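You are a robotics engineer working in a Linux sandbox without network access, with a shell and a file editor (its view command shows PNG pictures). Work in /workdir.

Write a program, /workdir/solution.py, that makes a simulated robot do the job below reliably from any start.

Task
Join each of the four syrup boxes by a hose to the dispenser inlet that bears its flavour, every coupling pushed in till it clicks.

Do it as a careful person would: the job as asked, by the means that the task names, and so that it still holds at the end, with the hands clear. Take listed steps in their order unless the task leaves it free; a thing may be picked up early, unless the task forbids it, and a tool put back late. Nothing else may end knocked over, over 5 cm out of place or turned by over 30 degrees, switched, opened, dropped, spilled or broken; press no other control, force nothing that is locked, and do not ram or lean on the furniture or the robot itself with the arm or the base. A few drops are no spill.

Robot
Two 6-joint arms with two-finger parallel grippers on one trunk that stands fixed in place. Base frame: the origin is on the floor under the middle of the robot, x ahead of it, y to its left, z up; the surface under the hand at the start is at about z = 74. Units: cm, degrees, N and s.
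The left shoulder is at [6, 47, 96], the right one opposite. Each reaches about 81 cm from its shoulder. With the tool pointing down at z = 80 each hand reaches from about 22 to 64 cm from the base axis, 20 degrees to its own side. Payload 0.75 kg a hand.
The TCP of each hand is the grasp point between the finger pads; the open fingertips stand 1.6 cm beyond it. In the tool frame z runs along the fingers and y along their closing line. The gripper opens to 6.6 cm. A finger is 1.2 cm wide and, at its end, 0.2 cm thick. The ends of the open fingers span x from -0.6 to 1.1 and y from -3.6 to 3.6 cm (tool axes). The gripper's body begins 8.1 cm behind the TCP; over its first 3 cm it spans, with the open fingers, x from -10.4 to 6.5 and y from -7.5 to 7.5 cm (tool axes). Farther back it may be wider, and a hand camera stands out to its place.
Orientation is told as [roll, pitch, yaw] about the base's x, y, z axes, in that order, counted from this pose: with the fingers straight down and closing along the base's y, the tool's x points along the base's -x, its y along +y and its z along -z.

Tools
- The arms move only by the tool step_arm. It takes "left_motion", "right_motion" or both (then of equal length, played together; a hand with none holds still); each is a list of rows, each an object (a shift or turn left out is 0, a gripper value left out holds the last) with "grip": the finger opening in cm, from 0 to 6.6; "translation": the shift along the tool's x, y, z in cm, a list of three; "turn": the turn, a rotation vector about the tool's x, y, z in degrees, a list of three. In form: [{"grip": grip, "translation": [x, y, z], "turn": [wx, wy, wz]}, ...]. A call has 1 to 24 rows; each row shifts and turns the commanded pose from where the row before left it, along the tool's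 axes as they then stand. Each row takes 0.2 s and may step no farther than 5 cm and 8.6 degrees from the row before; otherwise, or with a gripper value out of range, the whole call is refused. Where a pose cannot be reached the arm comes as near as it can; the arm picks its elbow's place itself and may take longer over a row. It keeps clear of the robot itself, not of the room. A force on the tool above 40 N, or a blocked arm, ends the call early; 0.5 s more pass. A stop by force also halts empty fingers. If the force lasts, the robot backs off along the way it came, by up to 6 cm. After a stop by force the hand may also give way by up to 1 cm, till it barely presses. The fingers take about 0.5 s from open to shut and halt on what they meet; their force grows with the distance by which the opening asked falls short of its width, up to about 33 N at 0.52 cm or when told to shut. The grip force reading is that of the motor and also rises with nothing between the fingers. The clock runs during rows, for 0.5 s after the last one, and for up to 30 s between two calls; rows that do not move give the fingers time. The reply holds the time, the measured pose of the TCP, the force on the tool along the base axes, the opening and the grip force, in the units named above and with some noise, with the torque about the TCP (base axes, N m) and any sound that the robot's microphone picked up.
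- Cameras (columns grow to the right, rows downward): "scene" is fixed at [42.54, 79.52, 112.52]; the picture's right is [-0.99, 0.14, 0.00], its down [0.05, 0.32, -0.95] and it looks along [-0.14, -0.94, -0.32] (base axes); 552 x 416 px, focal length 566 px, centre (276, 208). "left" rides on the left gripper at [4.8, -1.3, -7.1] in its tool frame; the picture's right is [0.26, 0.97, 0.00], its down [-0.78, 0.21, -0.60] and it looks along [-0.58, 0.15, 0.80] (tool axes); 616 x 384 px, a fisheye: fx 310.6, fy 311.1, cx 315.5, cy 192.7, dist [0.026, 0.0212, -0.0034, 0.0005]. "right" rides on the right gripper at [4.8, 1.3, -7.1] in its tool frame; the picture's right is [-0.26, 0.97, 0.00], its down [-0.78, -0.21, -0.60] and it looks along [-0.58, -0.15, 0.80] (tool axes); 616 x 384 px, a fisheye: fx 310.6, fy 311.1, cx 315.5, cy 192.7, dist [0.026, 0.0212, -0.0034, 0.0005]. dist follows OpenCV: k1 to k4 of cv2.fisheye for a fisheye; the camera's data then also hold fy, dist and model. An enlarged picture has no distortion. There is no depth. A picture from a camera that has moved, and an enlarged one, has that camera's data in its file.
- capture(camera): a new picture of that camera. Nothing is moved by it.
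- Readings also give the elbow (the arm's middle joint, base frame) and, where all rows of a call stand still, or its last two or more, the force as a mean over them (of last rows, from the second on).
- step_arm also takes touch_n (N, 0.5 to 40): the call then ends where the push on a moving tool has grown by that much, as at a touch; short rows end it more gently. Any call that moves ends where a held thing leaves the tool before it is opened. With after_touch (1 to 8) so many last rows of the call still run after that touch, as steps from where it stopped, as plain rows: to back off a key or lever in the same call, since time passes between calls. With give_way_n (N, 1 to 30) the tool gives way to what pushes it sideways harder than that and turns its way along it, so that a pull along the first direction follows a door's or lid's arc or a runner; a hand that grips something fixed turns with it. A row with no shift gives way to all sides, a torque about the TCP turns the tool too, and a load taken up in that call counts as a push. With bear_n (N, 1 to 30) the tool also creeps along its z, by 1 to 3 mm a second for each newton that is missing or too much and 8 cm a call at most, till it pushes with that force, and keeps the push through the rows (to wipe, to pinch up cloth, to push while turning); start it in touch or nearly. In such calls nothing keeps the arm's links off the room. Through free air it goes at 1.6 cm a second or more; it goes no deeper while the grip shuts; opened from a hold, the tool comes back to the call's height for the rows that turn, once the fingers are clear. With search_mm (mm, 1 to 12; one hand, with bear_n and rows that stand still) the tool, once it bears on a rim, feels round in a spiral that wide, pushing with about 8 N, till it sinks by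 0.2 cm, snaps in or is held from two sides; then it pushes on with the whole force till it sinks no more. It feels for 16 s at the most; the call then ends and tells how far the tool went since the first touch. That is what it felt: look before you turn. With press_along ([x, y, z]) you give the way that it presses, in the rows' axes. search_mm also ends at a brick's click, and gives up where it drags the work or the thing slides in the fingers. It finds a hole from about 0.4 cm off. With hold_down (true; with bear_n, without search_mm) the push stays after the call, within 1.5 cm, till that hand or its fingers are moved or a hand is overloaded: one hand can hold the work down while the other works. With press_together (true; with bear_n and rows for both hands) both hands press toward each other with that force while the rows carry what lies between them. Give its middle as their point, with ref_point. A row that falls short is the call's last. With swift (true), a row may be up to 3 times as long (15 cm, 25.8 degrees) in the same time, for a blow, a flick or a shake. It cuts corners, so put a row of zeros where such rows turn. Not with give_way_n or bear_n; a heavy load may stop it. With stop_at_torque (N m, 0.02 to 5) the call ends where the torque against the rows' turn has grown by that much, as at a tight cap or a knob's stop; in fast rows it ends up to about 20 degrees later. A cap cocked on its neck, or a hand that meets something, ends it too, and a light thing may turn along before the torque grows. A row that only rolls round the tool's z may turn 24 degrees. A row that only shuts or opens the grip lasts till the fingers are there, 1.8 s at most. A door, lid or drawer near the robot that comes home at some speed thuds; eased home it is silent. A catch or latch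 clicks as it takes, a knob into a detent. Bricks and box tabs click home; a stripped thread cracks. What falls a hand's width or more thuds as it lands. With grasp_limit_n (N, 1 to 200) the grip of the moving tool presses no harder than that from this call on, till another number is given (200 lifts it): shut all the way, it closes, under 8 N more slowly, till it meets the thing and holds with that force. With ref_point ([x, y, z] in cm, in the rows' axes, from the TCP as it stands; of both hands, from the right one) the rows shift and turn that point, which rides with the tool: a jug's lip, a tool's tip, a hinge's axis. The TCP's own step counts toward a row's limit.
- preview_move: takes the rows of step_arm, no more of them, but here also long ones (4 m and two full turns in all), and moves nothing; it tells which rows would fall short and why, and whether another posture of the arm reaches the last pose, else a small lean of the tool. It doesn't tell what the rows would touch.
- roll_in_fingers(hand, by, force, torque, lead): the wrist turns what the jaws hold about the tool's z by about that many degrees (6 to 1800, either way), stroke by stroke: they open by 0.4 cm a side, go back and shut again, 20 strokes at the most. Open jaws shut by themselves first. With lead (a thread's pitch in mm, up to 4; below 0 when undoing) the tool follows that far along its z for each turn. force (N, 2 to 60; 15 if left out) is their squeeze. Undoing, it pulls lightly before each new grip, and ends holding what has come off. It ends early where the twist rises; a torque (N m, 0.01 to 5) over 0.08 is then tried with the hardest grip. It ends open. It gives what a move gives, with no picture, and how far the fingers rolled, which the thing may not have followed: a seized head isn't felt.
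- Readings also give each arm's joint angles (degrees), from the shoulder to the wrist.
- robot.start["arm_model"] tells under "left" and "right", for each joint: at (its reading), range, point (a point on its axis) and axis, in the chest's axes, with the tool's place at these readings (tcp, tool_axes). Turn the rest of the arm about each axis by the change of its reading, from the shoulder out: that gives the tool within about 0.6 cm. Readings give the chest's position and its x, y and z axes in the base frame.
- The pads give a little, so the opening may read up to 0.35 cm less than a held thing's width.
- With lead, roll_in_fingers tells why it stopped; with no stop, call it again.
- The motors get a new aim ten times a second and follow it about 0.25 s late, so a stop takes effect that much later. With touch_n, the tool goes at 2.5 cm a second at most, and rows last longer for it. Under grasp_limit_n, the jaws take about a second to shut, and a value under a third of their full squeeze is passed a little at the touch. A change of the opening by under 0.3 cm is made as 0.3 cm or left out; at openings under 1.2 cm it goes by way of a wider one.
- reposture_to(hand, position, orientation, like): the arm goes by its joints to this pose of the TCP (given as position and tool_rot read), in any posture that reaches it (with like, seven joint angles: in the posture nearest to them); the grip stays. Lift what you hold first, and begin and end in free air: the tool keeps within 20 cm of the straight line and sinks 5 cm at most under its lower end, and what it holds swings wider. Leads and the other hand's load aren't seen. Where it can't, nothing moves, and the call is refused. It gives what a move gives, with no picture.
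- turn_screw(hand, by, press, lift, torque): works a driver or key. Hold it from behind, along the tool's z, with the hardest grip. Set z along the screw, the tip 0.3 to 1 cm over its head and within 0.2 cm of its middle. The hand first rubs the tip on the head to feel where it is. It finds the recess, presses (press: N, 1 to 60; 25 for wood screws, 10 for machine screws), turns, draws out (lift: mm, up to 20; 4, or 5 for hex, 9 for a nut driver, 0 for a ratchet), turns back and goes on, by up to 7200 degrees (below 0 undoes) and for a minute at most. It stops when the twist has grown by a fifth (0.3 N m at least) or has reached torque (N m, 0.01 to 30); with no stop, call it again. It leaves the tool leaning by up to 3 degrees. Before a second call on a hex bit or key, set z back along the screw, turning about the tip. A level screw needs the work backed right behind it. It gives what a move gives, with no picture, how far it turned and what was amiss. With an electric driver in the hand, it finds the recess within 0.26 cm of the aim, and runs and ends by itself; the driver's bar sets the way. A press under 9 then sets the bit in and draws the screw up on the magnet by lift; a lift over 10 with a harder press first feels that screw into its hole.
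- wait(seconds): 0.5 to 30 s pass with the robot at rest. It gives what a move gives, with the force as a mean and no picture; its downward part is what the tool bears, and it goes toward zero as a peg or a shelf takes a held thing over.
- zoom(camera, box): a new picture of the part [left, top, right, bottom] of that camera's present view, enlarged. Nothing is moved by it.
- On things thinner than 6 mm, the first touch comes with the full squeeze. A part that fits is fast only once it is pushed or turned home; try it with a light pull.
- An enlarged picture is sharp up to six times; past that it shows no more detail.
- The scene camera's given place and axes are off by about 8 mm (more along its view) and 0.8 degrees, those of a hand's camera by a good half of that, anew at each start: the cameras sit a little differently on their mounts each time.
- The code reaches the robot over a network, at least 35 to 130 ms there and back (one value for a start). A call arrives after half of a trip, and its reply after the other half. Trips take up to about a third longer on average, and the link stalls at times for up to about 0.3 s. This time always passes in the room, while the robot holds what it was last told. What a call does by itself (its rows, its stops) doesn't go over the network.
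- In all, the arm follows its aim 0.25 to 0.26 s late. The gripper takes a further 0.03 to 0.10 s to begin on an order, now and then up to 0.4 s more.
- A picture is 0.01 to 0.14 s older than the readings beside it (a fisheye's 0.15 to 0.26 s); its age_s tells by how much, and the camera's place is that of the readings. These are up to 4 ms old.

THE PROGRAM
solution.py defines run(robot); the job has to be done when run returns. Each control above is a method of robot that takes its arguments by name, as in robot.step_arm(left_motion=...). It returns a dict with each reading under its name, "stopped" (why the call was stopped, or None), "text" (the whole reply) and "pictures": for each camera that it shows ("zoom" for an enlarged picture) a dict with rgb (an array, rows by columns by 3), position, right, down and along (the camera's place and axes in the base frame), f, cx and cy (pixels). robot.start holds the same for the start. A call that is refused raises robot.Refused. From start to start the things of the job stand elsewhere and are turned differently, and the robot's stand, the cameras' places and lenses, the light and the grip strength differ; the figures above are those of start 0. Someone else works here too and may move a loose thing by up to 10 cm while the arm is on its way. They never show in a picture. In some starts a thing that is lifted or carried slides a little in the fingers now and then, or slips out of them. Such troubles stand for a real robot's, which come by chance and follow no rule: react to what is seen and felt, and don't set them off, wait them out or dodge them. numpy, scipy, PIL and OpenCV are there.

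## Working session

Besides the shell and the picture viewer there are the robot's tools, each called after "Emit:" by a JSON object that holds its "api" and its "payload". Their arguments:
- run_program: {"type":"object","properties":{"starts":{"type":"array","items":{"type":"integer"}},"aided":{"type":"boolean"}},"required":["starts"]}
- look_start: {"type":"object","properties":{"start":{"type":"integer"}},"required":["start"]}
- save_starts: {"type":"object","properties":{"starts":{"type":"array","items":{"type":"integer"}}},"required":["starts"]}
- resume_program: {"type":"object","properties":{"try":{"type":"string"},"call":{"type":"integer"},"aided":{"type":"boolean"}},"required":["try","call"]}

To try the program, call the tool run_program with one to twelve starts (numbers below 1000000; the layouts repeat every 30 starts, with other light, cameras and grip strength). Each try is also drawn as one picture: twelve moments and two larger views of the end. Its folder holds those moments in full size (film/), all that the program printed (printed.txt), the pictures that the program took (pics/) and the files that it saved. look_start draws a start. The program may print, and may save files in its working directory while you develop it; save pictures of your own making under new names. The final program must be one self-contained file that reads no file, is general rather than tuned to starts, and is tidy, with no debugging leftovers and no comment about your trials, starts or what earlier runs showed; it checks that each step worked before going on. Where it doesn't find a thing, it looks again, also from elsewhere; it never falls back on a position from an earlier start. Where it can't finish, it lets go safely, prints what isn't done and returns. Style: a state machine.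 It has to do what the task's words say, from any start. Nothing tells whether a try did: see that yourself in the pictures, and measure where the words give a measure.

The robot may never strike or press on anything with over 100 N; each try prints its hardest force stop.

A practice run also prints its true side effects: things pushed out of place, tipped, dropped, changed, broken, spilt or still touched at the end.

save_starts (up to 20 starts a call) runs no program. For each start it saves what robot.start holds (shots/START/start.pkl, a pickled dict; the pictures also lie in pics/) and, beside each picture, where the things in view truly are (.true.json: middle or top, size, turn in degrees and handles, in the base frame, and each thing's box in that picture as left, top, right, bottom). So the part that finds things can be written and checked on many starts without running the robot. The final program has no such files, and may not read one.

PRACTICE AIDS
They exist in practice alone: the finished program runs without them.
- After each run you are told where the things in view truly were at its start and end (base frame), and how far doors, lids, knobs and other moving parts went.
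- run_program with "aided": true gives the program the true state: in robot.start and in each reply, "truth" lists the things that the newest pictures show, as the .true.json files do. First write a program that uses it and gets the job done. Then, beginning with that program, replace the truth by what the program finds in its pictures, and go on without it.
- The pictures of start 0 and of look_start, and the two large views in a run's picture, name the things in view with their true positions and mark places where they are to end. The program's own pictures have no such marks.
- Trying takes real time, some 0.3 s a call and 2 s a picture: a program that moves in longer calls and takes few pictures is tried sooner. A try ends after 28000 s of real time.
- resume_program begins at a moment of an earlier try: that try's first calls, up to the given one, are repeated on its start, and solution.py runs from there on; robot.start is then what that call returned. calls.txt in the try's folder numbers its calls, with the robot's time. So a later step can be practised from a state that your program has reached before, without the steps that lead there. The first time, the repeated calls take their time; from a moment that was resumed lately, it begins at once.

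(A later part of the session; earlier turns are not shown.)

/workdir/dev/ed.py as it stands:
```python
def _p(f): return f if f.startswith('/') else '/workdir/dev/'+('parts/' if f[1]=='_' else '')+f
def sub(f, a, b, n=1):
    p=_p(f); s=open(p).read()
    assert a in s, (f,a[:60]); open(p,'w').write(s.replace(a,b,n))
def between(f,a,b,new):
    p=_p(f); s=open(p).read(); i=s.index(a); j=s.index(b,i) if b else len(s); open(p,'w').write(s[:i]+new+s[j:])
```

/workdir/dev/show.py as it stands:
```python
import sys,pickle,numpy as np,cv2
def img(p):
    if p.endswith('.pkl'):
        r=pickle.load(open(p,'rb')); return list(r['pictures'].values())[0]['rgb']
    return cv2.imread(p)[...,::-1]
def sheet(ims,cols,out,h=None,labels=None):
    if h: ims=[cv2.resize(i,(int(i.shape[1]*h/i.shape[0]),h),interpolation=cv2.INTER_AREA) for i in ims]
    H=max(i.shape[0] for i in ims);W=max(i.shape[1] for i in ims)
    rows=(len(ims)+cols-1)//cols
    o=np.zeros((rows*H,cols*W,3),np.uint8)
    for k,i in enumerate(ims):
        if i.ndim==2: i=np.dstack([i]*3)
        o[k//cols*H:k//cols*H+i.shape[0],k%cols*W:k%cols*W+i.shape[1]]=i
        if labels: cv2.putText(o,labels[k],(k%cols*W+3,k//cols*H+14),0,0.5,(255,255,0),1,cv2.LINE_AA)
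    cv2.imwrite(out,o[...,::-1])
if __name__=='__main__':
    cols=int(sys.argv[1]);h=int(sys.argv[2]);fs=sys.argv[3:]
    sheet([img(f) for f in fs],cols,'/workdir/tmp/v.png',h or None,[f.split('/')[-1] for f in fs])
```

```bash
cd /workdir/dev; sed -i "s/def _p(f): return f if f.startswith('\/') else/def _p(f):\n    f += '' if f.endswith('.py') else '.py'\n    return f if f.startswith('\/') else/" ed.py; python3 /tmp/e1.py; cd /workdir; export OMP_NUM_THREADS=1 OPENBLAS_NUM_THREADS=1; dev/build.sh dev/dbg.py; (python3 dev/sim.py d all.1 > tmp/d.log 2>&1 &) ; sleep 560; python3 dev/sr.py d all | cut -c1-250
```

```text
d ok 18/20 steps 18.1 time 55 {'slip': 5, 'TAUT': 1} {'shift': 28, '!pick:finholwhathe': 8, 'PHANTOM': 19, '!go_t:hoslonthe': 4, '!pick:fincomdowsom': 2, '!go_t:coudoeopewhe': 28, 'fetch': 36, 'drag': 40, '!choo:cougra': 3, '!draw:hoscau': 3, '!choo:
0.1 ok 0:gb L|gi R|mb R|mi L shift|4:mi L|!pick:finholwhathe|mi L shift PHANTOM|!go_t:hoslonthe|mi L|!pick:finholwhathe|mi L shift PHANTOM|!go_t:hoslonthe|8:mi L|!pick:finholwhathe|mi L shift PHANTOM|!go_t:hoslonthe|mi L|!pick:fincomdowsom|mi L PHANT
1.1 ok 0:gb L|gi R|mb R|mi R|4:lb L drag|!pick:finholwhathe|lb L drag|lb L|li L shift|!go_t:coudoeopewhe|8:li L fetch|li R|pb R drag|pb R|12:pi R
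2.1 ok 0:gb L|gi R|mb R|mi R|4:lb L drag|lb L|li L|pb R drag|8:pb R|pi R PHANTOM|!go_t:coudoeopewhe|pi R fetch|pi R PHANTOM|!go_t:coudoeopewhe|12:pi R fetch|pi R fetch|pi R
3.1 ok 0:gb L|gi L fetch|gi R|mb R|4:mi L shift|mi L|lb L|!choo:cougra|8:li L fetch|!pick:finholwhathe|li L fetch|!draw:hoscau|li L fetch|!draw:hoscau|li L fetch|12:li L fetch|li L shift PHANTOM|!go_t:coudoeopewhe|li L fetch|li L shift|!pick:finholwh
4.1 BAD 0:mb R|mi L|gb L|!choo:clewhicouend|4:gi L shift|gi L|pb R drag|pb R|8:pi R|!go_t:coudoeopewhe|pi R fetch|!draw:hoscau|pi R|!go_t:coudoeopewhe|pi R fetch|12:pi L|lb L PHANTOM|!go_t:coudoeopewhe|lb L PHANTOM|!go_t:coudoeopewhe|lb L PHANTOM|!go
5.1 ok 0:mb R|mi L|gb L|gi R|4:pb R drag|pb R|pi R fetch|pi R|8:lb L drag|lb L|li L
6.1 ok 0:gb L|gi R|mb R|mi R|4:lb L drag|lb L|li L|pb R drag|8:pb R|pi R fetch|pi R
7.1 ok slip 0:mb R|mi L|gb L|gi L|4:pb R drag|pb R|!inse:helthileftoo|pb R drag|pb R|!inse:helthileftoo|8:pb R drag|pb R|!pick:helthileftoo|pb R|pi R|12:lb L drag|lb L|li L
8.1 ok 0:gb L|gi R|mb R|mi R|4:lb L drag|lb L|li L|pb R drag|8:pb R|pi R|!go_t:coudoeopewhe|pi R fetch|pi R
9.1 ok 0:mb R|mi R shift|mi L|gb L|4:gi L|!go_t:coudoeopewhe|gi L fetch|gi R|pb R drag|8:pb R|pi R|lb L drag|lb L|12:li L|!go_t:coudoeopewhe|li L fetch|li L
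10.1 ok slip 0:gb L|gi R shift|gi R shift|gi R|4:mb R|mi R|!pick:helthileftoo|mi R|lb L drag|8:lb L|li L|pb R drag|pb R|12:pi R
11.1 ok 0:mb R|mi L shift|mi L shift|mi L|4:gb L|gi L|pb R drag|pb R|8:pi R|lb L drag|lb L|li L
12.1 ok slip 0:mb R|!inse:helthileftoo|mb R|mi R shift|mi L|4:gb L|gi R shift|gi R|pb R drag|8:pb R|pi R|lb L drag|lb L|12:li L|!go_t:coudoeopewhe|li L fetch|li L|!carr:helthileftoo|!choo:cougra|16:!choo:cougra|li L|!go_t:coudoeopewhe|li L fetch|li L
13.1 ok 0:gb L|gi R shift|gi R|mb R|4:mi R|lb L drag|lb L|li L|8:pb R drag|pb R|pi R
14.1 BAD TAUT slip 0:mb R|mi R shift|mi L|!carr:helthileftoo|mi L|!inse:helthileftoo|4:mi L|gb L|gi L|pb R drag|8:pb R|pi R|!inse:helthileftoo|pi R|lb L shift|!put_:for|12:lb L drag|lb L|li L|!go_t:coudoeopewhe|li L fetch|16:li L
15.1 ok 0:gb L|gi R|mb R|mi R shift|4:mi L|!pick:finholwhathe|mi L PHANTOM|!go_t:coudoeopewhe|mi L|!pick:fincomdowsom|mi R fetch|8:!choo:clewhicouend|mi L PHANTOM|!go_t:coudoeopewhe|mi R fetch ?|mi R fetch ?|12:mi L PHANTOM|!go_t:hoslonthe|mi L|lb L 
16.1 ok 0:mb R|mi L|gb L|gi L|4:pb R drag|pb R|!go_t:coudoeopewhe|pb R|pi R fetch|8:pi R|lb L|li L fetch|li L
17.1 ok 0:mb R|mi L|gb L|gi L|4:pb R drag|pb R|pi R|lb L drag|8:lb L|li L
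18.1 ok 0:mb R|mi L|gb L|gi L|4:pb R drag|pb R|pi R|lb L drag|8:lb L|li L
19.1 ok slip 0:mb R|mi L shift|!pick:helthileftoo|mi L shift|mi L shift|4:mi L|gb L|gi L|pb R drag|8:pb R|pi R|lb L drag|lb L|12:li L
```

Emit:
{"api": "run_program", "payload": {"starts": [0,3,4,6,9,10,12,14,16,20]}}

```text
start 0: the program ran to its end; ended at 1232 s after 853 calls; force stops 2, the hardest at 47 N; side effects: none; picture: runs/043_start0/film.png
truly, at the start (base frame, cm): syrup hose middle [36.1, 21.2, 74.5]; hose coupling middle [31.9, 5.6, 74.9], turned 175.0 degrees; hose coupling middle [38.3, 5.2, 74.9], turned 173.0 degrees; syrup hose middle [46.3, 24.6, 74.5]; hose coupling middle [43.7, 8.7, 74.9], turned -179.0 degrees; hose coupling middle [50.1, 8.9, 74.9], turned 179.0 degrees; syrup hose middle [41.1, -32.2, 74.5]; hose coupling middle [33.7, -17.9, 74.9], turned -165.0 degrees; hose coupling middle [39.8, -16.1, 74.9], turned -166.0 degrees; syrup hose middle [50.7, -34.6, 74.5]; hose coupling middle [45.0, -19.5, 74.9], turned -171.0 degrees; hose coupling middle [51.3, -18.4, 74.9], turned -173.0 degrees; drip mat middle [45.8, -4.6, 74.2], turned -91.0 degrees; mint syrup box middle [66.0, -24.5, 79.7], turned -89.0 degrees; grape syrup box middle [67.9, 15.0, 79.7], turned -90.0 degrees; peach syrup box middle [67.0, -40.4, 79.7], turned -98.0 degrees
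truly, at the end (base frame, cm): syrup hose middle [40.0, 4.0, 75.8]; hose coupling middle [54.8, -7.0, 78.2], turned -118.0 degrees; hose coupling middle [54.9, 15.0, 78.2], turned -95.0 degrees; syrup hose middle [40.6, 13.6, 76.4]; hose coupling middle [54.8, -2.1, 78.2], turned -88.0 degrees; hose coupling middle [53.7, 29.1, 78.2], turned -96.0 degrees; syrup hose middle [39.9, -9.1, 76.1]; hose coupling middle [54.9, 2.9, 78.2], turned -88.0 degrees; hose coupling middle [54.2, -21.5, 78.1], turned 76.0 degrees; syrup hose middle [40.4, -24.7, 75.0]; hose coupling middle [55.3, -26.6, 74.9], turned -109.0 degrees; hose coupling middle [55.2, -30.1, 78.1], turned 47.0 degrees; peach syrup box middle [65.7, -38.0, 79.7], turned -127.0 degrees
rounds 100 setbacks 8 plugged 7
Not done: no coupling has clicked into the peach inlet.

start 3: the program ran to its end; ended at 923 s after 573 calls; force stops 0; side effects: none; picture: runs/043_start3/film.png
truly, at the start (base frame, cm): syrup hose middle [31.1, 27.1, 75.0]; hose coupling middle [29.2, 11.9, 75.0], turned -171.0 degrees; hose coupling middle [35.4, 11.8, 74.9], turned -166.0 degrees; syrup hose middle [38.1, 25.9, 75.4]; hose coupling middle [49.8, 15.9, 74.9], turned 44.0 degrees; hose coupling middle [53.1, 20.9, 75.0], turned 53.0 degrees; syrup hose middle [46.1, -28.8, 74.5]; hose coupling middle [33.9, -18.2, 74.9], turned -144.0 degrees; hose coupling middle [39.0, -14.3, 74.9], turned -143.0 degrees; syrup hose middle [52.0, -28.3, 77.9]; hose coupling middle [45.8, -14.8, 74.9], turned 15.0 degrees; hose coupling middle [52.0, -13.1, 74.9], turned 13.0 degrees; drip mat middle [44.1, -3.4, 74.2], turned -88.0 degrees; grape syrup box middle [66.3, 14.1, 79.7], turned -90.0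 degrees; mint syrup box middle [67.1, -23.7, 79.7], turned -89.0 degrees; syrup dispenser middle [67.9, -5.0, 89.0], turned -90.0 degrees
truly, at the end (base frame, cm): syrup hose middle [32.7, 12.6, 74.8]; hose coupling middle [34.5, -2.8, 75.0], turned -93.0 degrees; hose coupling middle [37.0, -2.0, 75.3], turned 44.0 degrees; syrup hose middle [40.9, 2.8, 77.0]; hose coupling middle [53.2, 14.1, 78.2], turned 80.0 degrees; hose coupling middle [54.8, -7.5, 78.2], turned -91.0 degrees; syrup hose middle [40.0, -10.6, 76.8]; hose coupling middle [54.8, 2.5, 78.2], turned -91.0 degrees; hose coupling middle [54.1, -24.0, 78.2], turned -89.0 degrees; syrup hose middle [53.5, -26.6, 77.1]; hose coupling middle [54.6, -13.0, 74.9], turned -13.0 degrees; hose coupling middle [57.4, -10.8, 74.9], turned 3.0 degrees; peach syrup box middle [65.3, -40.5, 79.7], turned -96.0 degrees; lemon syrup box middle [65.1, 32.6, 79.7], turned -72.0 degrees
rounds 100 setbacks 8 plugged 4
Not done: no coupling has clicked into the lemon box.
Not done: no coupling has clicked into the lemon inlet.
Not done: no coupling has clicked into the peach box.
Not done: no coupling has clicked into the peach inlet.

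start 4: the program ran to its end; ended at 980 s after 640 calls; force stops 0; side effects: none; picture: runs/043_start4/film.png
truly, at the start (base frame, cm): syrup hose middle [37.0, 37.4, 74.7]; hose coupling middle [27.8, 24.1, 74.9], turned 156.0 degrees; hose coupling middle [33.7, 21.6, 74.9], turned 159.0 degrees; syrup hose middle [42.8, 32.5, 74.7]; hose coupling middle [42.3, 16.0, 74.9], turned 7.0 degrees; hose coupling middle [49.8, 18.0, 74.9], turned 13.0 degrees; syrup hose middle [27.2, -15.2, 74.5]; hose coupling middle [26.3, 0.9, 74.9], turned 171.0 degrees; hose coupling middle [32.7, 0.0, 74.9], turned 170.0 degrees; syrup hose middle [38.0, -20.6, 74.5]; hose coupling middle [38.0, -4.4, 74.9], turned 168.0 degrees; hose coupling middle [44.2, -5.7, 74.9], turned 167.0 degrees; grape syrup box middle [60.7, 29.6, 79.7], turned -91.0 degrees; lemon syrup box middle [62.9, 43.5, 79.7], turned -90.0 degrees; drip mat middle [39.5, 9.8, 74.2], turned -91.0 degrees; syrup dispenser middle [62.9, 10.0, 89.0], turned -90.0 degrees
truly, at the end (base frame, cm): syrup hose middle [37.0, 37.4, 74.7]; hose coupling middle [27.8, 24.1, 74.9], turned 156.0 degrees; hose coupling middle [33.7, 21.6, 74.9], turned 159.0 degrees; syrup hose middle [42.8, 32.5, 74.7]; hose coupling middle [42.3, 16.0, 74.9], turned 7.0 degrees; hose coupling middle [49.8, 18.0, 74.9], turned 13.0 degrees; syrup hose middle [29.3, -7.8, 67.7]; hose coupling middle [49.9, -10.0, 78.2], turned 7.0 degrees; syrup hose middle [38.1, -19.4, 74.5]; hose coupling middle [39.5, -3.0, 74.9], turned 168.0 degrees; hose coupling middle [44.6, -5.1, 74.9], turned 172.0 degrees; lemon syrup box middle [62.9, 43.5, 79.7], turned -90.0 degrees; grape syrup box middle [60.7,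 29.6, 79.7], turned -91.0 degrees; peach syrup box middle [62.4, -25.6, 79.7], turned -97.0 degrees
rounds 100 setbacks 8 plugged 1
Not done: no coupling has clicked into the lemon box.
Not done: no coupling has clicked into the lemon inlet.
Not done: no coupling has clicked into the grape box.
Not done: no coupling has clicked into the grape inlet.
Not done: no coupling has clicked into the mint inlet.
Not done: no coupling has clicked into the peach box.
Not done: no coupling has clicked into the peach inlet.

start 6: the program ran to its end; ended at 1341 s after 917 calls; force stops 0; side effects: none; picture: runs/043_start6/film.png
truly, at the start (base frame, cm): syrup hose middle [26.4, 25.1, 74.5]; hose coupling middle [27.9, 8.8, 74.9], turned -169.0 degrees; hose coupling middle [32.1, 10.6, 74.9], turned 11.0 degrees; syrup hose middle [42.8, 24.1, 74.7]; hose coupling middle [42.0, 8.0, 74.9], turned -5.0 degrees; hose coupling middle [48.0, 10.0, 75.1], turned -30.0 degrees; syrup hose middle [33.6, -39.4, 74.5]; hose coupling middle [36.1, -23.4, 74.9], turned 160.0 degrees; hose coupling middle [42.4, -25.9, 74.9], turned 123.0 degrees; syrup hose middle [43.6, -32.2, 74.9]; hose coupling middle [41.1, -16.1, 75.0], turned -151.0 degrees; hose coupling middle [47.4, -16.7, 74.9], turned 178.0 degrees; drip mat middle [37.7, -5.8, 74.2], turned -81.0 degrees; mint syrup box middle [61.7, -23.8, 79.7], turned -89.0 degrees; syrup dispenser middle [62.9, -5.0, 89.0], turned -90.0 degrees; peach syrup box middle [61.0, -40.8, 79.7], turned -97.0 degrees
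truly, at the end (base frame, cm): syrup hose middle [35.2, 3.3, 75.9]; hose coupling middle [49.9, -7.5, 78.2], turned -140.0 degrees; hose coupling middle [49.9, 15.0, 78.2], turned -103.0 degrees; syrup hose middle [39.1, 12.4, 77.0]; hose coupling middle [49.1, 27.9, 78.2], turned -86.0 degrees; hose coupling middle [49.9, -2.4, 78.2], turned 87.0 degrees; syrup hose middle [34.9, -10.7, 76.1]; hose coupling middle [49.8, 2.5, 78.2], turned -86.0 degrees; hose coupling middle [48.7, -24.1, 78.1], turned 88.0 degrees; syrup hose middle [35.7, -25.4, 77.4]; hose coupling middle [48.3, -39.1, 78.2], turned -96.0 degrees; hose coupling middle [49.8, -12.5, 78.2], turned -96.0 degrees; peach syrup box middle [61.3, -40.8, 79.7], turned -98.0 degrees; lemon syrup box middle [62.1, 28.5, 79.7], turned -87.0 degrees; mint syrup box middle [61.8, -23.9, 79.7], turned -89.0 degrees
rounds 18 setbacks 4 plugged 8

start 9: the program ran to its end; ended at 1044 s after 739 calls; force stops 0; side effects: none; picture: runs/043_start9/film.png
truly, at the start (base frame, cm): syrup hose middle [28.7, 26.2, 74.5]; hose coupling middle [28.5, 10.1, 74.9], turned -171.0 degrees; hose coupling middle [34.8, 11.2, 74.9], turned -173.0 degrees; syrup hose middle [40.7, 27.3, 74.5]; hose coupling middle [39.5, 11.2, 74.9], turned -174.0 degrees; hose coupling middle [45.9, 12.0, 74.9], turned -176.0 degrees; syrup hose middle [38.5, -35.6, 74.6]; hose coupling middle [38.3, -19.8, 75.0], turned -121.0 degrees; hose coupling middle [44.2, -20.2, 75.0], turned -114.0 degrees; syrup hose middle [41.0, -25.5, 74.6]; hose coupling middle [31.8, -12.2, 74.9], turned -155.0 degrees; hose coupling middle [37.8, -9.7, 74.9], turned -159.0 degrees; drip mat middle [41.3, 1.4, 74.2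], turned -87.0 degrees; grape syrup box middle [61.1, 20.1, 79.7], turned -87.0 degrees; mint syrup box middle [61.1, -20.2, 79.7], turned -89.0 degrees; syrup dispenser middle [62.9, 0.0, 89.0], turned -90.0 degrees
truly, at the end (base frame, cm): syrup hose middle [34.2, 7.8, 76.0]; hose coupling middle [49.9, -2.5, 78.2], turned -91.0 degrees; hose coupling middle [48.1, 19.4, 78.2], turned 103.0 degrees; syrup hose middle [36.2, 18.1, 76.3]; hose coupling middle [49.8, 2.5, 78.2], turned 89.0 degrees; hose coupling middle [49.9, 33.5, 78.2], turned -90.0 degrees; syrup hose middle [34.8, -6.1, 75.8]; hose coupling middle [49.8, 7.5, 78.2], turned -73.0 degrees; hose coupling middle [48.0, -20.5, 78.2], turned 88.0 degrees; syrup hose middle [35.2, -20.6, 76.3]; hose coupling middle [49.9, -7.5, 78.2], turned -88.0 degrees; hose coupling middle [49.3, -34.2, 78.2], turned 82.0 degrees; peach syrup box middle [62.2, -35.1, 79.7], turned -94.0 degrees; lemon syrup box middle [62.9, 33.5, 79.7], turned -90.0 degrees
rounds 16 setbacks 3 plugged 8

start 10: the program ran to its end; ended at 1462 s after 955 calls; force stops 0; side effects: none; picture: runs/043_start10/film.png
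truly, at the start (base frame, cm): syrup hose middle [23.5, 16.7, 74.5]; hose coupling middle [21.3, 0.8, 74.9], turned -178.0 degrees; hose coupling middle [27.6, 1.1, 74.9], turned -180.0 degrees; syrup hose middle [37.2, 19.4, 74.5]; hose coupling middle [34.0, 3.6, 74.9], turned 179.0 degrees; hose coupling middle [40.4, 3.6, 74.9], turned 177.0 degrees; syrup hose middle [25.1, -42.8, 74.7]; hose coupling middle [22.8, -26.5, 74.9], turned -2.0 degrees; hose coupling middle [29.4, -27.7, 74.9], turned -1.0 degrees; syrup hose middle [32.8, -36.8, 74.7]; hose coupling middle [33.5, -21.0, 74.9], turned -18.0 degrees; hose coupling middle [39.9, -21.9, 74.9], turned 164.0 degrees; drip mat middle [35.6, -10.0, 74.2], turned -91.0 degrees; mint syrup box middle [57.9, -30.0, 79.7], turned -90.0 degrees; grape syrup box middle [56.7, 10.2, 79.7], turned -91.0 degrees; syrup dispenser middle [57.9, -10.0, 89.0], turned -90.0 degrees
truly, at the end (base frame, cm): syrup hose middle [24.1, 2.1, 68.8]; hose coupling middle [43.8, 10.0, 78.2], turned -93.0 degrees; syrup hose middle [28.8, -7.2, 76.3]; hose coupling middle [33.9, -20.0, 75.0], turned 175.0 degrees; hose coupling middle [44.8, -12.5, 78.1], turned -83.0 degrees; syrup hose middle [25.7, -28.0, 75.1]; hose coupling middle [24.1, -12.1, 74.9], turned 0.0 degrees; hose coupling middle [25.9, -12.5, 75.1], turned -47.0 degrees; syrup hose middle [30.5, -16.4, 76.6]; hose coupling middle [44.9, -2.5, 78.2], turned 61.0 degrees; hose coupling middle [44.9, -30.0, 78.2], turned 84.0 degrees; peach syrup box middle [57.9, -43.5, 79.7], turned -90.0 degrees; mint syrup box middle [57.9, -30.0, 79.7], turned -90.0 degrees; lemon syrup box middle [55.6, 23.7, 79.7], turned -90.0 degrees; drip mat middle [35.5, -11.0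, 74.2], turned -88.0 degrees
rounds 100 setbacks 8 plugged 4
Not done: no coupling has clicked into the lemon box.
Not done: no coupling has clicked into the lemon inlet.
Not done: no coupling has clicked into the peach box.
Not done: no coupling has clicked into the peach inlet.

start 12: the program ran to its end; ended at 1106 s after 722 calls; force stops 0; side effects: none; picture: runs/043_start12/film.png
truly, at the start (base frame, cm): syrup hose middle [33.2, 24.8, 74.5]; hose coupling middle [32.4, 8.7, 74.9], turned -173.0 degrees; hose coupling middle [38.7, 9.7, 74.9], turned -175.0 degrees; syrup hose middle [48.1, 27.7, 74.5]; hose coupling middle [46.3, 11.7, 74.9], turned -176.0 degrees; hose coupling middle [52.7, 12.2, 74.9], turned -178.0 degrees; syrup hose middle [37.1, -29.6, 74.5]; hose coupling middle [31.8, -14.3, 74.9], turned -174.0 degrees; hose coupling middle [38.0, -13.5, 74.9], turned 160.0 degrees; syrup hose middle [43.9, -32.4, 74.8]; hose coupling middle [45.4, -16.5, 74.9], turned 167.0 degrees; hose coupling middle [48.7, -17.3, 74.9], turned 173.0 degrees; drip mat middle [44.4, -0.5, 74.2], turned -85.0 degrees; grape syrup box middle [67.5, 19.4, 79.7], turned -94.0 degrees; mint syrup box middle [66.6, -19.5, 79.7], turned -92.0 degrees; lemon syrup box middle [63.9, 33.4, 79.7], turned -89.0 degrees
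truly, at the end (base frame, cm): syrup hose middle [39.8, 9.1, 76.1]; hose coupling middle [54.9, -2.5, 78.2], turned -94.0 degrees; hose coupling middle [54.4, 20.3, 78.2], turned -102.0 degrees; syrup hose middle [48.0, 27.7, 74.5]; hose coupling middle [46.3, 11.7, 74.9], turned 5.0 degrees; hose coupling middle [52.7, 12.2, 74.9], turned 5.0 degrees; syrup hose middle [41.3, -20.2, 77.4]; hose coupling middle [54.2, -33.8, 78.2], turned 76.0 degrees; hose coupling middle [54.9, -7.5, 78.2], turned 89.0 degrees; syrup hose middle [39.9, -5.0, 75.8]; hose coupling middle [54.8, 7.5, 78.2], turned 71.0 degrees; hose coupling middle [53.6, -19.0, 78.2], turned 83.0 degrees; lemon syrup box middle [63.9, 33.4, 79.7], turned -89.0 degrees
rounds 100 setbacks 8 plugged 6
Not done: no coupling has clicked into the lemon box.
Not done: no coupling has clicked into the lemon inlet.

start 14: the program ran to its end; ended at 1229 s after 816 calls; force stops 0; side effects: none; picture: runs/043_start14/film.png
truly, at the start (base frame, cm): syrup hose middle [32.7, 28.3, 74.8]; hose coupling middle [28.6, 13.7, 74.9], turned 180.0 degrees; hose coupling middle [34.1, 11.5, 75.0], turned -151.0 degrees; syrup hose middle [37.8, 24.6, 74.5]; hose coupling middle [41.7, 8.9, 74.9], turned 24.0 degrees; hose coupling middle [47.4, 11.7, 74.9], turned -156.0 degrees; syrup hose middle [33.8, -31.3, 74.7]; hose coupling middle [27.4, -16.8, 74.9], turned 13.0 degrees; hose coupling middle [32.9, -15.0, 74.9], turned 13.0 degrees; syrup hose middle [41.8, -29.2, 74.5]; hose coupling middle [40.1, -13.2, 74.9], turned 177.0 degrees; hose coupling middle [46.4, -13.7, 74.9], turned 173.0 degrees; drip mat middle [40.3, -1.2, 74.2], turned -90.0 degrees; grape syrup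 box middle [62.9, 20.0, 79.7], turned -90.0 degrees; syrup dispenser middle [62.9, 0.0, 89.0], turned -90.0 degrees; lemon syrup box middle [61.6, 33.0, 79.7], turned -92.0 degrees
truly, at the end (base frame, cm): syrup hose middle [36.1, 17.9, 76.3]; hose coupling middle [50.0, 2.5, 78.2], turned 94.0 degrees; hose coupling middle [49.8, 33.2, 78.2], turned -92.0 degrees; syrup hose middle [35.1, 8.7, 76.0]; hose coupling middle [50.0, -2.5, 78.2], turned 110.0 degrees; hose coupling middle [49.9, 20.0, 78.2], turned 94.0 degrees; syrup hose middle [35.7, -19.7, 77.2]; hose coupling middle [47.6, -33.8, 78.2], turned -94.0 degrees; hose coupling middle [49.9, -7.5, 78.2], turned 91.0 degrees; syrup hose middle [35.6, -6.3, 75.7]; hose coupling middle [49.8, 7.5, 78.2], turned 84.0 degrees; hose coupling middle [49.4, -20.7, 78.2], turned 67.0 degrees; peach syrup box middle [60.7, -34.7, 79.7], turned -94.0 degrees; lemon syrup box middle [62.9, 32.9, 79.7], turned -91.0 degrees
rounds 16 setbacks 3 plugged 8

start 16: the program ran to its end; ended at 1239 s after 875 calls; force stops 0; side effects: none; picture: runs/043_start16/film.png
truly, at the start (base frame, cm): syrup hose middle [40.8, 33.4, 74.7]; hose coupling middle [34.3, 18.5, 74.9], turned 167.0 degrees; hose coupling middle [40.0, 17.4, 74.9], turned 167.0 degrees; syrup hose middle [47.1, 34.1, 74.6]; hose coupling middle [47.0, 17.9, 74.9], turned 8.0 degrees; hose coupling middle [53.1, 19.3, 74.9], turned 12.0 degrees; syrup hose middle [39.4, -25.8, 74.6]; hose coupling middle [33.2, -10.8, 74.9], turned 11.0 degrees; hose coupling middle [39.5, -9.8, 74.9], turned 13.0 degrees; syrup hose middle [46.1, -23.8, 74.7]; hose coupling middle [45.4, -8.1, 74.9], turned 171.0 degrees;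 hose coupling middle [50.8, -8.2, 74.9], turned 172.0 degrees; drip mat middle [42.8, 4.1, 74.2], turned -97.0 degrees; mint syrup box middle [65.4, -15.2, 79.7], turned -88.0 degrees; syrup dispenser middle [67.9, 5.0, 89.0], turned -90.0 degrees
truly, at the end (base frame, cm): syrup hose middle [40.6, 20.5, 76.4]; hose coupling middle [54.8, 7.5, 78.2], turned 92.0 degrees; hose coupling middle [54.4, 36.7, 78.2], turned 122.0 degrees; syrup hose middle [42.3, 13.8, 76.6]; hose coupling middle [54.9, 2.6, 78.2], turned 90.0 degrees; hose coupling middle [55.0, 24.9, 78.1], turned 99.0 degrees; syrup hose middle [40.4, -15.5, 76.0]; hose coupling middle [54.8, -2.5, 78.2], turned 90.0 degrees; hose coupling middle [54.9, -28.5, 78.2], turned 84.0 degrees; syrup hose middle [39.5, -1.0, 76.1]; hose coupling middle [54.9, 12.5, 78.2], turned -78.0 degrees; hose coupling middle [52.5, -15.5, 78.2], turned 90.0 degrees; lemon syrup box middle [65.9, 42.6, 79.7], turned -63.0 degrees
rounds 19 setbacks 4 plugged 8

start 20: the program ran to its end; ended at 1265 s after 861 calls; force stops 0; side effects: none; picture: runs/043_start20/film.png
truly, at the start (base frame, cm): syrup hose middle [29.5, 35.6, 75.0]; hose coupling middle [28.2, 20.6, 74.9], turned 3.0 degrees; hose coupling middle [32.1, 19.2, 75.0], turned -34.0 degrees; syrup hose middle [31.6, 34.0, 74.7]; hose coupling middle [38.7, 20.2, 74.9], turned 39.0 degrees; hose coupling middle [42.3, 22.0, 74.9], turned 31.0 degrees; syrup hose middle [33.2, -26.1, 74.5]; hose coupling middle [29.3, -10.5, 74.9], turned -178.0 degrees; hose coupling middle [35.7, -10.2, 74.9], turned -179.0 degrees; syrup hose middle [44.8, -22.0, 74.5]; hose coupling middle [41.1, -6.3, 74.9], turned -179.0 degrees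; hose coupling middle [47.5, -6.1, 74.9], turned -180.0 degrees; drip mat middle [38.5, 4.7, 74.2], turned -82.0 degrees; mint syrup box middle [62.9, -15.0, 79.7], turned -90.0 degrees; peach syrup box middle [61.3, -31.4, 79.7], turned -104.0 degrees; syrup dispenser middle [62.9, 5.0, 89.0], turned -90.0 degrees
truly, at the end (base frame, cm): syrup hose middle [38.0, 20.8, 78.4]; hose coupling middle [49.8, 7.5, 78.2], turned 89.0 degrees; hose coupling middle [46.6, 40.1, 78.2], turned 102.0 degrees; syrup hose middle [37.5, 13.1, 78.0]; hose coupling middle [49.8, 2.5, 78.2], turned -98.0 degrees; hose coupling middle [48.5, 25.6, 78.2], turned -95.0 degrees; syrup hose middle [35.7, -1.2, 75.8]; hose coupling middle [49.8, 12.5, 78.1], turned -85.0 degrees; hose coupling middle [49.8, -15.0, 78.2], turned -73.0 degrees; syrup hose middle [44.1, -11.1, 77.4]; hose coupling middle [49.9, -2.5, 78.3], turned 101.0 degrees; hose coupling middle [48.6, -28.2, 78.2], turned 76.0 degrees; lemon syrup box middle [59.5, 42.5, 79.7], turned -80.0 degrees; peach syrup box middle [61.3, -31.4, 79.7], turned -104.0 degrees; grape syrup box middle [61.5, 25.0, 79.7], turned -93.0 degrees
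rounds 19 setbacks 6 plugged 8
```

```bash
cd /workdir; export OMP_NUM_THREADS=1 OPENBLAS_NUM_THREADS=1; python3 dev/sum.py 043; python3 dev/sr.py d bad | cut -c1-300; cat dev/dbg.py; cat dev/maps.py
```

```text
== 043_start0
 | gb m8 L OK | gi m19 L shift | gi m45 R p2.9 OK | mb m8 R OK | mi m21 R OK | lb m7 L TUG#85 | lb m7 L OK | li m29 L shift | li m25 R OK | pb m10 R TUG#136 | pb m7 R OK | pi m19 R TUG#162 | pi m16 R TUG#167 !!draw_free hose caught #171 | pi m2 R !!pick finger has come down on something #177 | pi m0 R TUG#178 !!pick finger has come down on something #182 | pi m2 R p2.9 !!carry stopped in row 9 (right hand): force o #187 !!put_down stopped in row 4 (right hand): forc #187 | pi m14 R !!go_to_coupling hoses no longer lie as they d #190 | pi m2 R p3.9 !!go_to_coupling hoses no longer lie as they d #193 | pi m10 R p2.9 !!go_to_coupling hoses no longer lie as they d #196 || PAIRS [] #200
== 043_start10
 | gb m8 L OK | gi m10 L TUG#22 | gi m16 L TUG#27 | gi m17 L TUG#32 | gi m12 L TUG#37 | gi m16 L TUG#42 !!m2 choose it not clear which coupling ends hose #47 | gi m1 R shift ? | gi m4 L TUG#53 | gi m1 L shift ? | gi m3 L TUG#63 | gi m3 L TUG#68 | gi m3 L TUG#73 | gi m2 L TUG#78 | gi m2 R !!pick finger has come down on something #87 | gi m5 R p2.9 OK | mb m11 R OK | mi m17 R OK | lb m17 R shift p4.1 !!go_to_coupling coupling does not lie open wh #149 | lb m10 R shift !!go_to_coupling coupling does not lie open wh #154 | lb m1 L shift p4.1b !!go_to_coupling coupling does not lie open wh #159 | lb m2 L p3.9 !!go_to_coupling coupling does not lie open wh #164 | lb m16 R shift !!go_to_coupling coupling does not lie open wh #169 | lb m1 R shift p4.1 !!go_to_coupling coupling does not lie open wh #174 || PAIRS [] #178
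== 043_start12
 | mb m10 R OK | mi m24 R shift | mi m45 L OK | gb m9 L OK | gi m18 L shift | gi m39 R OK | pb m7 R TUG#89 !!pick fingers do not hold what they should #93 | pb m7 R TUG#94 !!pick fingers do not hold what they should #98 | pb m4 R TUG#99 !!pick fingers do not hold what they should #103 | pb m8 R p2.9 !!pick coupling does not lie open where it was #109 | pb m7 R OK | pi m17 R p2.9 !!carry coupling cannot plugged in as it lies  #136 | pi m50 R OK | lb m9 L TUG#158 !!pick fingers do not hold what they should #162 | lb m9 L TUG#163 !!pick fingers do not hold what they should #167 | lb m8 L TUG#168 !!pick fingers do not hold what they should #172 || PAIRS [] #176
== 043_start14
 | mb m12 R OK | mi m4 R shift | mi m32 L OK | gb m10 L p3.9 OK | gi m10 L OK | pb m9 R TUG#88 | pb m9 R !!go_to_coupling coupling does not lie open wh #97 | pb m8 R OK | pi m25 R OK | lb m2 L TUG#136 !!pick fingers do not hold what they should #140 | lb m1 L TUG#141 | lb m6 L !!insert coupling does not click #207 | lb m8 L OK | li m33 L OK || PAIRS [] #251
== 043_start16
 | mb m11 R OK !!m4 choose it not clear which coupling ends hose #22 | mi m4 R shift | mi m32 L OK | gb m10 L p3.9 OK !!m4 choose it not clear which coupling ends hose #71 | gi m4 L TUG#72 ? | gi m16 L OK | pb m8 R TUG#99 | pb m8 R OK | pi m28 R OK | lb m8 L TUG#143 | lb m6 L OK | li m20 L TUG#166 | li m29 L p3.9 !!pick finger has come down on something #175 | li m31 L !!pick finger has come down on something #180 | li m31 L p3.9 OK || PAIRS [] #204
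== 043_start20
 | mb m8 R OK | mi m29 R shift | mi m50 L OK | gb m11 L OK | gi m9 L OK | pb m8 R TUG#94 !!pick fingers do not hold what they should #98 | pb m8 R TUG#99 !!pick fingers do not hold what they should #103 | pb m8 R TUG#104 !!pick fingers do not hold what they should #108 | pb m8 R OK | pi m20 R OK | lb m12 L OK | li m2 L TUG#168 !!pick fingers do not hold what they should #172 | li m3 L TUG#173 !!pick fingers do not hold what they should #177 | li m1 L !!pick finger has come down on something #182 | li m2 L TUG#183 | li m14 L TUG#188 | li m14 L OK || PAIRS [] #219
== 043_start3
 | gb m8 L OK | gi m21 L shift | gi m40 R shift | gi m11 R OK(15,16) | mb m0 R OK | mi m19 R !!carry coupling cannot plugged in as it lies  #90 | mi m30 L OK | lb m0 L shift !!go_to_coupling hoses no longer lie as they d #112 | lb m0 L !!go_to_coupling coupling does not lie open wh #117 | lb m5 L TUG#118 !!pick fingers do not hold what they should #122 | lb m3 L TUG#123 !!pick fingers do not hold what they should #127 | lb m8 L p2.9 !!go_to_coupling coupling does not lie open wh #132 | lb m1 L p3.9 !!go_to_coupling coupling does not lie open wh #137 | lb m3 L TUG#138 !!pick fingers do not hold what they should #142 || PAIRS [] #146
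== 043_start4
 | mb m6 R OK | mi m20 R TUG#24 | mi m23 R TUG#29 !!pick fingers do not hold what they should #33 | mi m20 R TUG#34 | mi m20 R TUG#39 !!go_to_coupling hose does not lie where it wa #42 | mi m23 R TUG#43 !!pick fingers do not hold what they should #47 | mi m23 R TUG#48 !!pick fingers do not hold what they should #52 | mi m23 R TUG#53 !!pick fingers do not hold what they should #57 | mi m21 R TUG#58 | mi m19 R TUG#63 !!draw_free hose caught #67 | mi m23 R TUG#68 !!go_to_coupling hose does not lie where it wa #71 | mi m20 R TUG#72 | mi m20 R TUG#77 !!pick fingers do not hold what they should #81 || PAIRS [] #85
== 043_start6
 | gb m8 L OK | gi m15 R OK | mb m7 R OK | mi m4 R !!insert socket lost from sight #75 | mi m19 R !!insert socket lost from sight #86 | mi m22 L OK | lb m8 L TUG#106 | lb m9 L OK | li m22 L OK | pb m10 R TUG#151 !!pick fingers do not hold what they should #155 | pb m10 R TUG#156 | pb m8 R OK | pi m19 R TUG#180 | pi m25 R p3.9 !!pick coupling does not lie open where it was #190 | pi m25 R TUG#191 | pi m23 R p3.9 OK || PAIRS [] #219
== 043_start9
 | mb m7 R OK !!m4 choose it not clear which coupling ends hose #22 | mi m3 R shift ? | mi m14 L OK | gb m8 L OK | gi m16 L OK | pb m8 R TUG#95 !!pick fingers do not hold what they should #99 | pb m8 R TUG#100 !!pick fingers do not hold what they should #104 | pb m8 R TUG#105 | pb m8 R OK | pi m20 R OK | lb m8 L TUG#147 | lb m8 L OK | li m30 L p3.9 OK || PAIRS [] #199
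d ok 26/29 steps 18.3 time 78 {'slip': 6, 'TAUT': 1, 'LOST': 1, 'guard': 1} {'shift': 36, '!pick:finholwhathe': 8, 'PHANTOM': 26, '!go_t:hoslonthe': 4, '!pick:fincomdowsom': 6, '!go_t:coudoeopewhe': 44, 'fetch': 61, 'drag': 58, '!choo:cougra': 3, '!draw:hoscau': 4, '!choo:clewhicouend': 2, '!inse:he
4.1 BAD 0:mb R|mi L|gb L|!choo:clewhicouend|4:gi L shift|gi L|pb R drag|pb R|8:pi R|!go_t:coudoeopewhe|pi R fetch|!draw:hoscau|pi R|!go_t:coudoeopewhe|pi R fetch|12:pi L|lb L PHANTOM|!go_t:coudoeopewhe|lb L PHANTOM|!go_t:coudoeopewhe|lb L PHANTOM|!go_t:coudoeopewhe|16:lb L PHANTOM|!go_t:coudoeopewhe
14.1 BAD TAUT slip 0:mb R|mi R shift|mi L|!carr:helthileftoo|mi L|!inse:helthileftoo|4:mi L|gb L|gi L|pb R drag|8:pb R|pi R|!inse:helthileftoo|pi R|lb L shift|!put_:for|12:lb L drag|lb L|li L|!go_t:coudoeopewhe|li L fetch|16:li L
20.1 BAD LOST 0:mb R|mi L shift|mi L shift|mi L|4:gb L|gi L|pb R drag|pb R|8:pi R|!choo:cousee
# ---- development helpers
import pickle
np.set_printoptions(precision=2, suppress=True, linewidth=220)
def fmt(a):
    if isinstance(a, Line): return f'L({a.origin} {a.axis})'
    if isinstance(a, (float, np.floating)): return f'{a:.2f}'
    return str(a)
def note(*a):
    with open('log.txt', 'a') as f: print(*[fmt(x) for x in a], f'#{_count[0]}', file=f)
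_count = [0]
def save_img(name, rgb):
    _count[0] += 1
    cv2.imwrite(f'd{_count[0]:03d}_{name}.jpg', rgb[..., ::-1], [1, 88])
def draw_fit(picture, shape, line, text=''):
    im = (255 * (picture.rgb / 255.) ** 0.7).astype('u1').copy()
    im[~picture.clear, 2] = 120
    for u in picture.project(shape.outline(line, picture.eye)[0]):
        if np.isfinite(u).all() and np.abs(u).max() < 5000: cv2.circle(im, (int(u[0]), int(u[1])), 1, (255, 0, 0), -1)
    cv2.putText(im, text, (5, 40), 0, 0.8, (255, 255, 0), 2)
    return im
_locate, _refine, _inside = locate, refine, [0]
def locate(picture, shape, *a, **k):
    _inside[0] = 1; r = _locate(picture, shape, *a, **k); _inside[0] = 0
    if r[1] < 0.65 and shape in (SOCKET, COUPLING):
        st = {**{k: v for k, v in picture.__dict__.items() if k not in ('log', 'rgb', 'clear')}, 'rgb': cv2.imencode('.png', picture.rgb)[1], 'clear': np.packbits(picture.clear)}
        pickle.dump((st, shape is SOCKET, tuple(a[0])), open(f'l{_count[0] + 1:03d}.pkl', 'wb'))
    save_img('loc_' + ('S' if shape is SOCKET else 'C'), draw_fit(picture, shape, r[0], f'{r[1]:.2f}')); return r
def refine(picture, shape, *a, **k):
    r = _refine(picture, shape, *a, **k)
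    if not _inside[0]: save_img('ref_' + ('S' if shape is SOCKET else 'C'), draw_fit(picture, shape, r[0], f'{r[1]:.2f}'))
    return r
def truth_marks(things, C=None, S=None):
    C = [] if C is None else C; S = {} if S is None else S
    for t in things:
        if t['name'] == 'syrup hose': hose = t
        if 'coupling' in t['name']:
            c = np.array(t['centre']); k = np.array(hose['corners']); d = np.linalg.norm(k - c, axis=1); a = unit(k[d.argmin()] - c)
            if d.min() < 3.2 and not any(np.linalg.norm(o.at(2.85) - c) < 1 for o in C): C.append(Line(c - 2.85 * a, a))
        if 'box' in t['name']:
            a = heading(np.radians(t['yaw'] + 90)); S[t['name'].split()[0], 'box'] = Line(np.array([*t['centre'][:2], 78.2]) - 11.6 * a, a)
        if 'disp' in t['name']:
            for n, dy in zip(('mint', 'lemon', 'grape', 'peach'), (7.5, 2.5, -2.5, -7.5)): S[n, 'inlet'] = Line(np.array([t['centre'][0] - 11.6, t['centre'][1] + dy, 78.2]), X)
    return C, S

def topdown(m, im=None, k=2):
    if im is None: im=np.clip(np.exp(m.log)-15,0,255).astype('u1')
    elif im.ndim==2: im=np.dstack([(np.clip(im,0,1)*255).astype('u1')]*3)
    out=cv2.resize(np.ascontiguousarray(np.swapaxes(im,0,1)[::-1,::-1]),None,fx=k,fy=k)
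    def px(p):
        c=(np.asarray(p)[...,:2]-m.low)/m.CELL*k
        return np.stack([out.shape[1]-c[...,1],out.shape[0]-c[...,0]],-1).round().astype(int)
    return out,px
_kept = {}
def draw_survey(s, ends=(), coupling=None, text=''):
    im, px = topdown(s.map, k=1.5)
    for k, l in s.sockets.items(): cv2.line(im, px(s.map.image_of(l.origin)), px(s.map.image_of(l.at(2))), (0, 0, 0), 1)
    for c in s.loose: cv2.circle(im, px(c.at(3.1)), 1 + int(2.5 * s.certainty(c)), (0, 160, 0), -1)
    cv2.line(im, px([s.edge, -99]), px([s.edge, 99]), (255, 128, 0), 1)
    for hose, col in zip(ends[:2], ((255, 0, 0), (0, 0, 255))):
        if len(hose.path) > 1: cv2.polylines(im, [px(hose.path)], False, col, 1)
    for path, end, cost in ends[:3]:
        cv2.putText(im, f'{cost:.0f}', px(end.at(-1.5)), 0, .5, (255, 255, 0), 1)
    if coupling is not None: cv2.circle(im, px(coupling.at(3.1)), 13, (255, 0, 255), 1)
    cv2.putText(im, text, (5, im.shape[0] - 8), 0, .55, (255, 255, 0), 2)
    return im
_truths = []
_picture = Arm.picture
def _pic(self):
    r = self.robot.capture(camera=self.name); _truths.append(r.get('truth')); del _truths[:-5]
    return self.develop(r['pictures'][self.name])
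Arm.picture = _pic
def true_hoses(truths):
    H = {}
    for t in truths:
        if isinstance(t, dict): t = t.get('things') or sum([v for v in t.values() if isinstance(v, list)], [])
        hose = None
        for x in t or []:
            if x['name'] == 'syrup hose':
                c = np.array(x['centre']); hose = next((k for k in H if np.linalg.norm(c - k) < 0.6), tuple(c)); H.setdefault(hose, [])
            if 'coupling' in x['name'] and hose is not None and not any(np.linalg.norm(np.array(x['centre']) - o) < 0.6 for o in H[hose]): H[hose].append(np.array(x['centre']))
    return list(H.values())
def judge(j):
    H = _kept.get('truth')
    if not H or j.grasp.on_hose: return ''
    p = j.coupling.at(2.85); d, h, c = min(((np.linalg.norm((c - p)[:2]) + 3 * (c[2] > 77.5), i, k) for i, h in enumerate(H) for k, c in enumerate(h)))
    other = [o for k, o in enumerate(H[h]) if k != c]; low = [o for h in H for o in h if o[2] < 73]
    good = (other and np.linalg.norm(other[0] - j.survey.plugged[j.anchor].at(2.85)) < 5) if j.anchor else not (other and other[0][2] > 77.9)
    return f'true {d:.1f} ' + ('' if good and d < 4.5 else 'WRONG ') + ('LOW' if low else '')
def keep(what, *a):
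    if what == 'survey':
        pictures, j, side = a; _count[0] += 1; _kept.pop('ends', None); _kept['truth'] = true_hoses(_truths)
        state = [{**{k: v for k, v in p.__dict__.items() if k not in ('log', 'rgb', 'clear')}, 'rgb': cv2.imencode('.png', p.rgb)[1], 'clear': np.packbits(p.clear)} for p in pictures]
        pickle.dump(dict(pictures=state, known={k: tuple(v) for k, v in j.sockets.items()}, plugged=set(j.plugged), side=side, truth=_kept['truth'], correction=j.corrections[side],
                         target=j.target, hint=j.hint and (tuple(j.hint.place), j.hint.weight)), open(f's{_count[0]:03d}.pkl', 'wb'))
        note('  survey', f's{_count[0]:03d}')
    if what == 'ends': _kept['ends'] = a[1]
    if what == 'plan':
        j, arm = a; note('  judge', judge(j))
        im = draw_survey(j.survey, _kept.get('ends', ()), j.coupling, f'{_count[0] + 1} {j.target[0]} {j.target[1]} {arm.name} {j.after_pick.__name__}')
        if j.grasp.on_hose:
            px = topdown(j.survey.map, k=1.5)[1]; t = j.tug; g = t.stretch.at(3.1); cv2.polylines(im, [px([g] + [p.position for p in t.way])], False, (0, 255, 255), 2); cv2.line(im, px(t.outcome.at(1)), px(t.outcome.at(5.7)), (0, 255, 0), 2)
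        save_img('map', im)
    if what == 'above':
        area, c, off = a; im, px = topdown(area, k=3); cv2.line(im, px(c.shifted(off).origin), px(c.shifted(off).at(5.7)), (255, 0, 0), 1); save_img('above', im)
    if what == 'final':
        j = a[0]; print('rounds', j.rounds, 'setbacks', j.attempt, 'plugged', len(j.plugged)); pairs = set()
        for side in (1, -1):
            try:
                j.survey_side(side); save_img('map', draw_survey(j.survey, text='final'))
                for h in _kept['truth']:
                    keys = [min(j.sockets, key=lambda k: np.linalg.norm(j.sockets[k].at(-1.4) - c)) if abs(c[2] - 78.2) < 0.25 else ('loose', '') for c in h]
                    if len(keys) == 2: pairs.add(' '.join(sorted(k[0][:2] + k[1][:1] for k in keys)))
            except Setback as e: note('final', e)
        note('PAIRS', sorted(pairs)); j.use(j.arms[1])

Job.MOST_ROUNDS = 28
_recover = Job.recover
def _rec(self, *a):
    if self.attempt >= 8: self.rounds = 99
    return _recover(self, *a)
Job.recover = _rec
"""maps.py RUN:i,j,k ... : sheet of the i-th maps (or #N: last picture of kind map at or before N; dN: that picture)"""
import sys,glob,os
sys.path.insert(0,'/workdir/dev')
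from show import sheet,img
fs=[]
for a in sys.argv[3:]:
    run,idx=a.split(':'); run=run.replace('s','_start'); M=sorted(glob.glob(f'/workdir/runs/{run}/d*_map.jpg'))
    for i in idx.split(','):
        if i[0]=='d': fs+=glob.glob(f'/workdir/runs/{run}/d{int(i[1:]):03d}_*')
        elif i[0]=='#': fs.append([m for m in M if int(os.path.basename(m)[1:4])<=int(i[1:])+1][-1])
        else: fs.append(M[int(i)])
if os.path.exists('/workdir/tmp/v.png'): os.remove('/workdir/tmp/v.png')
sheet([img(f) for f in fs],int(sys.argv[1]),'/workdir/tmp/v.png',int(sys.argv[2]),[f.split('_start')[1].split('_')[0] for f in fs])
```

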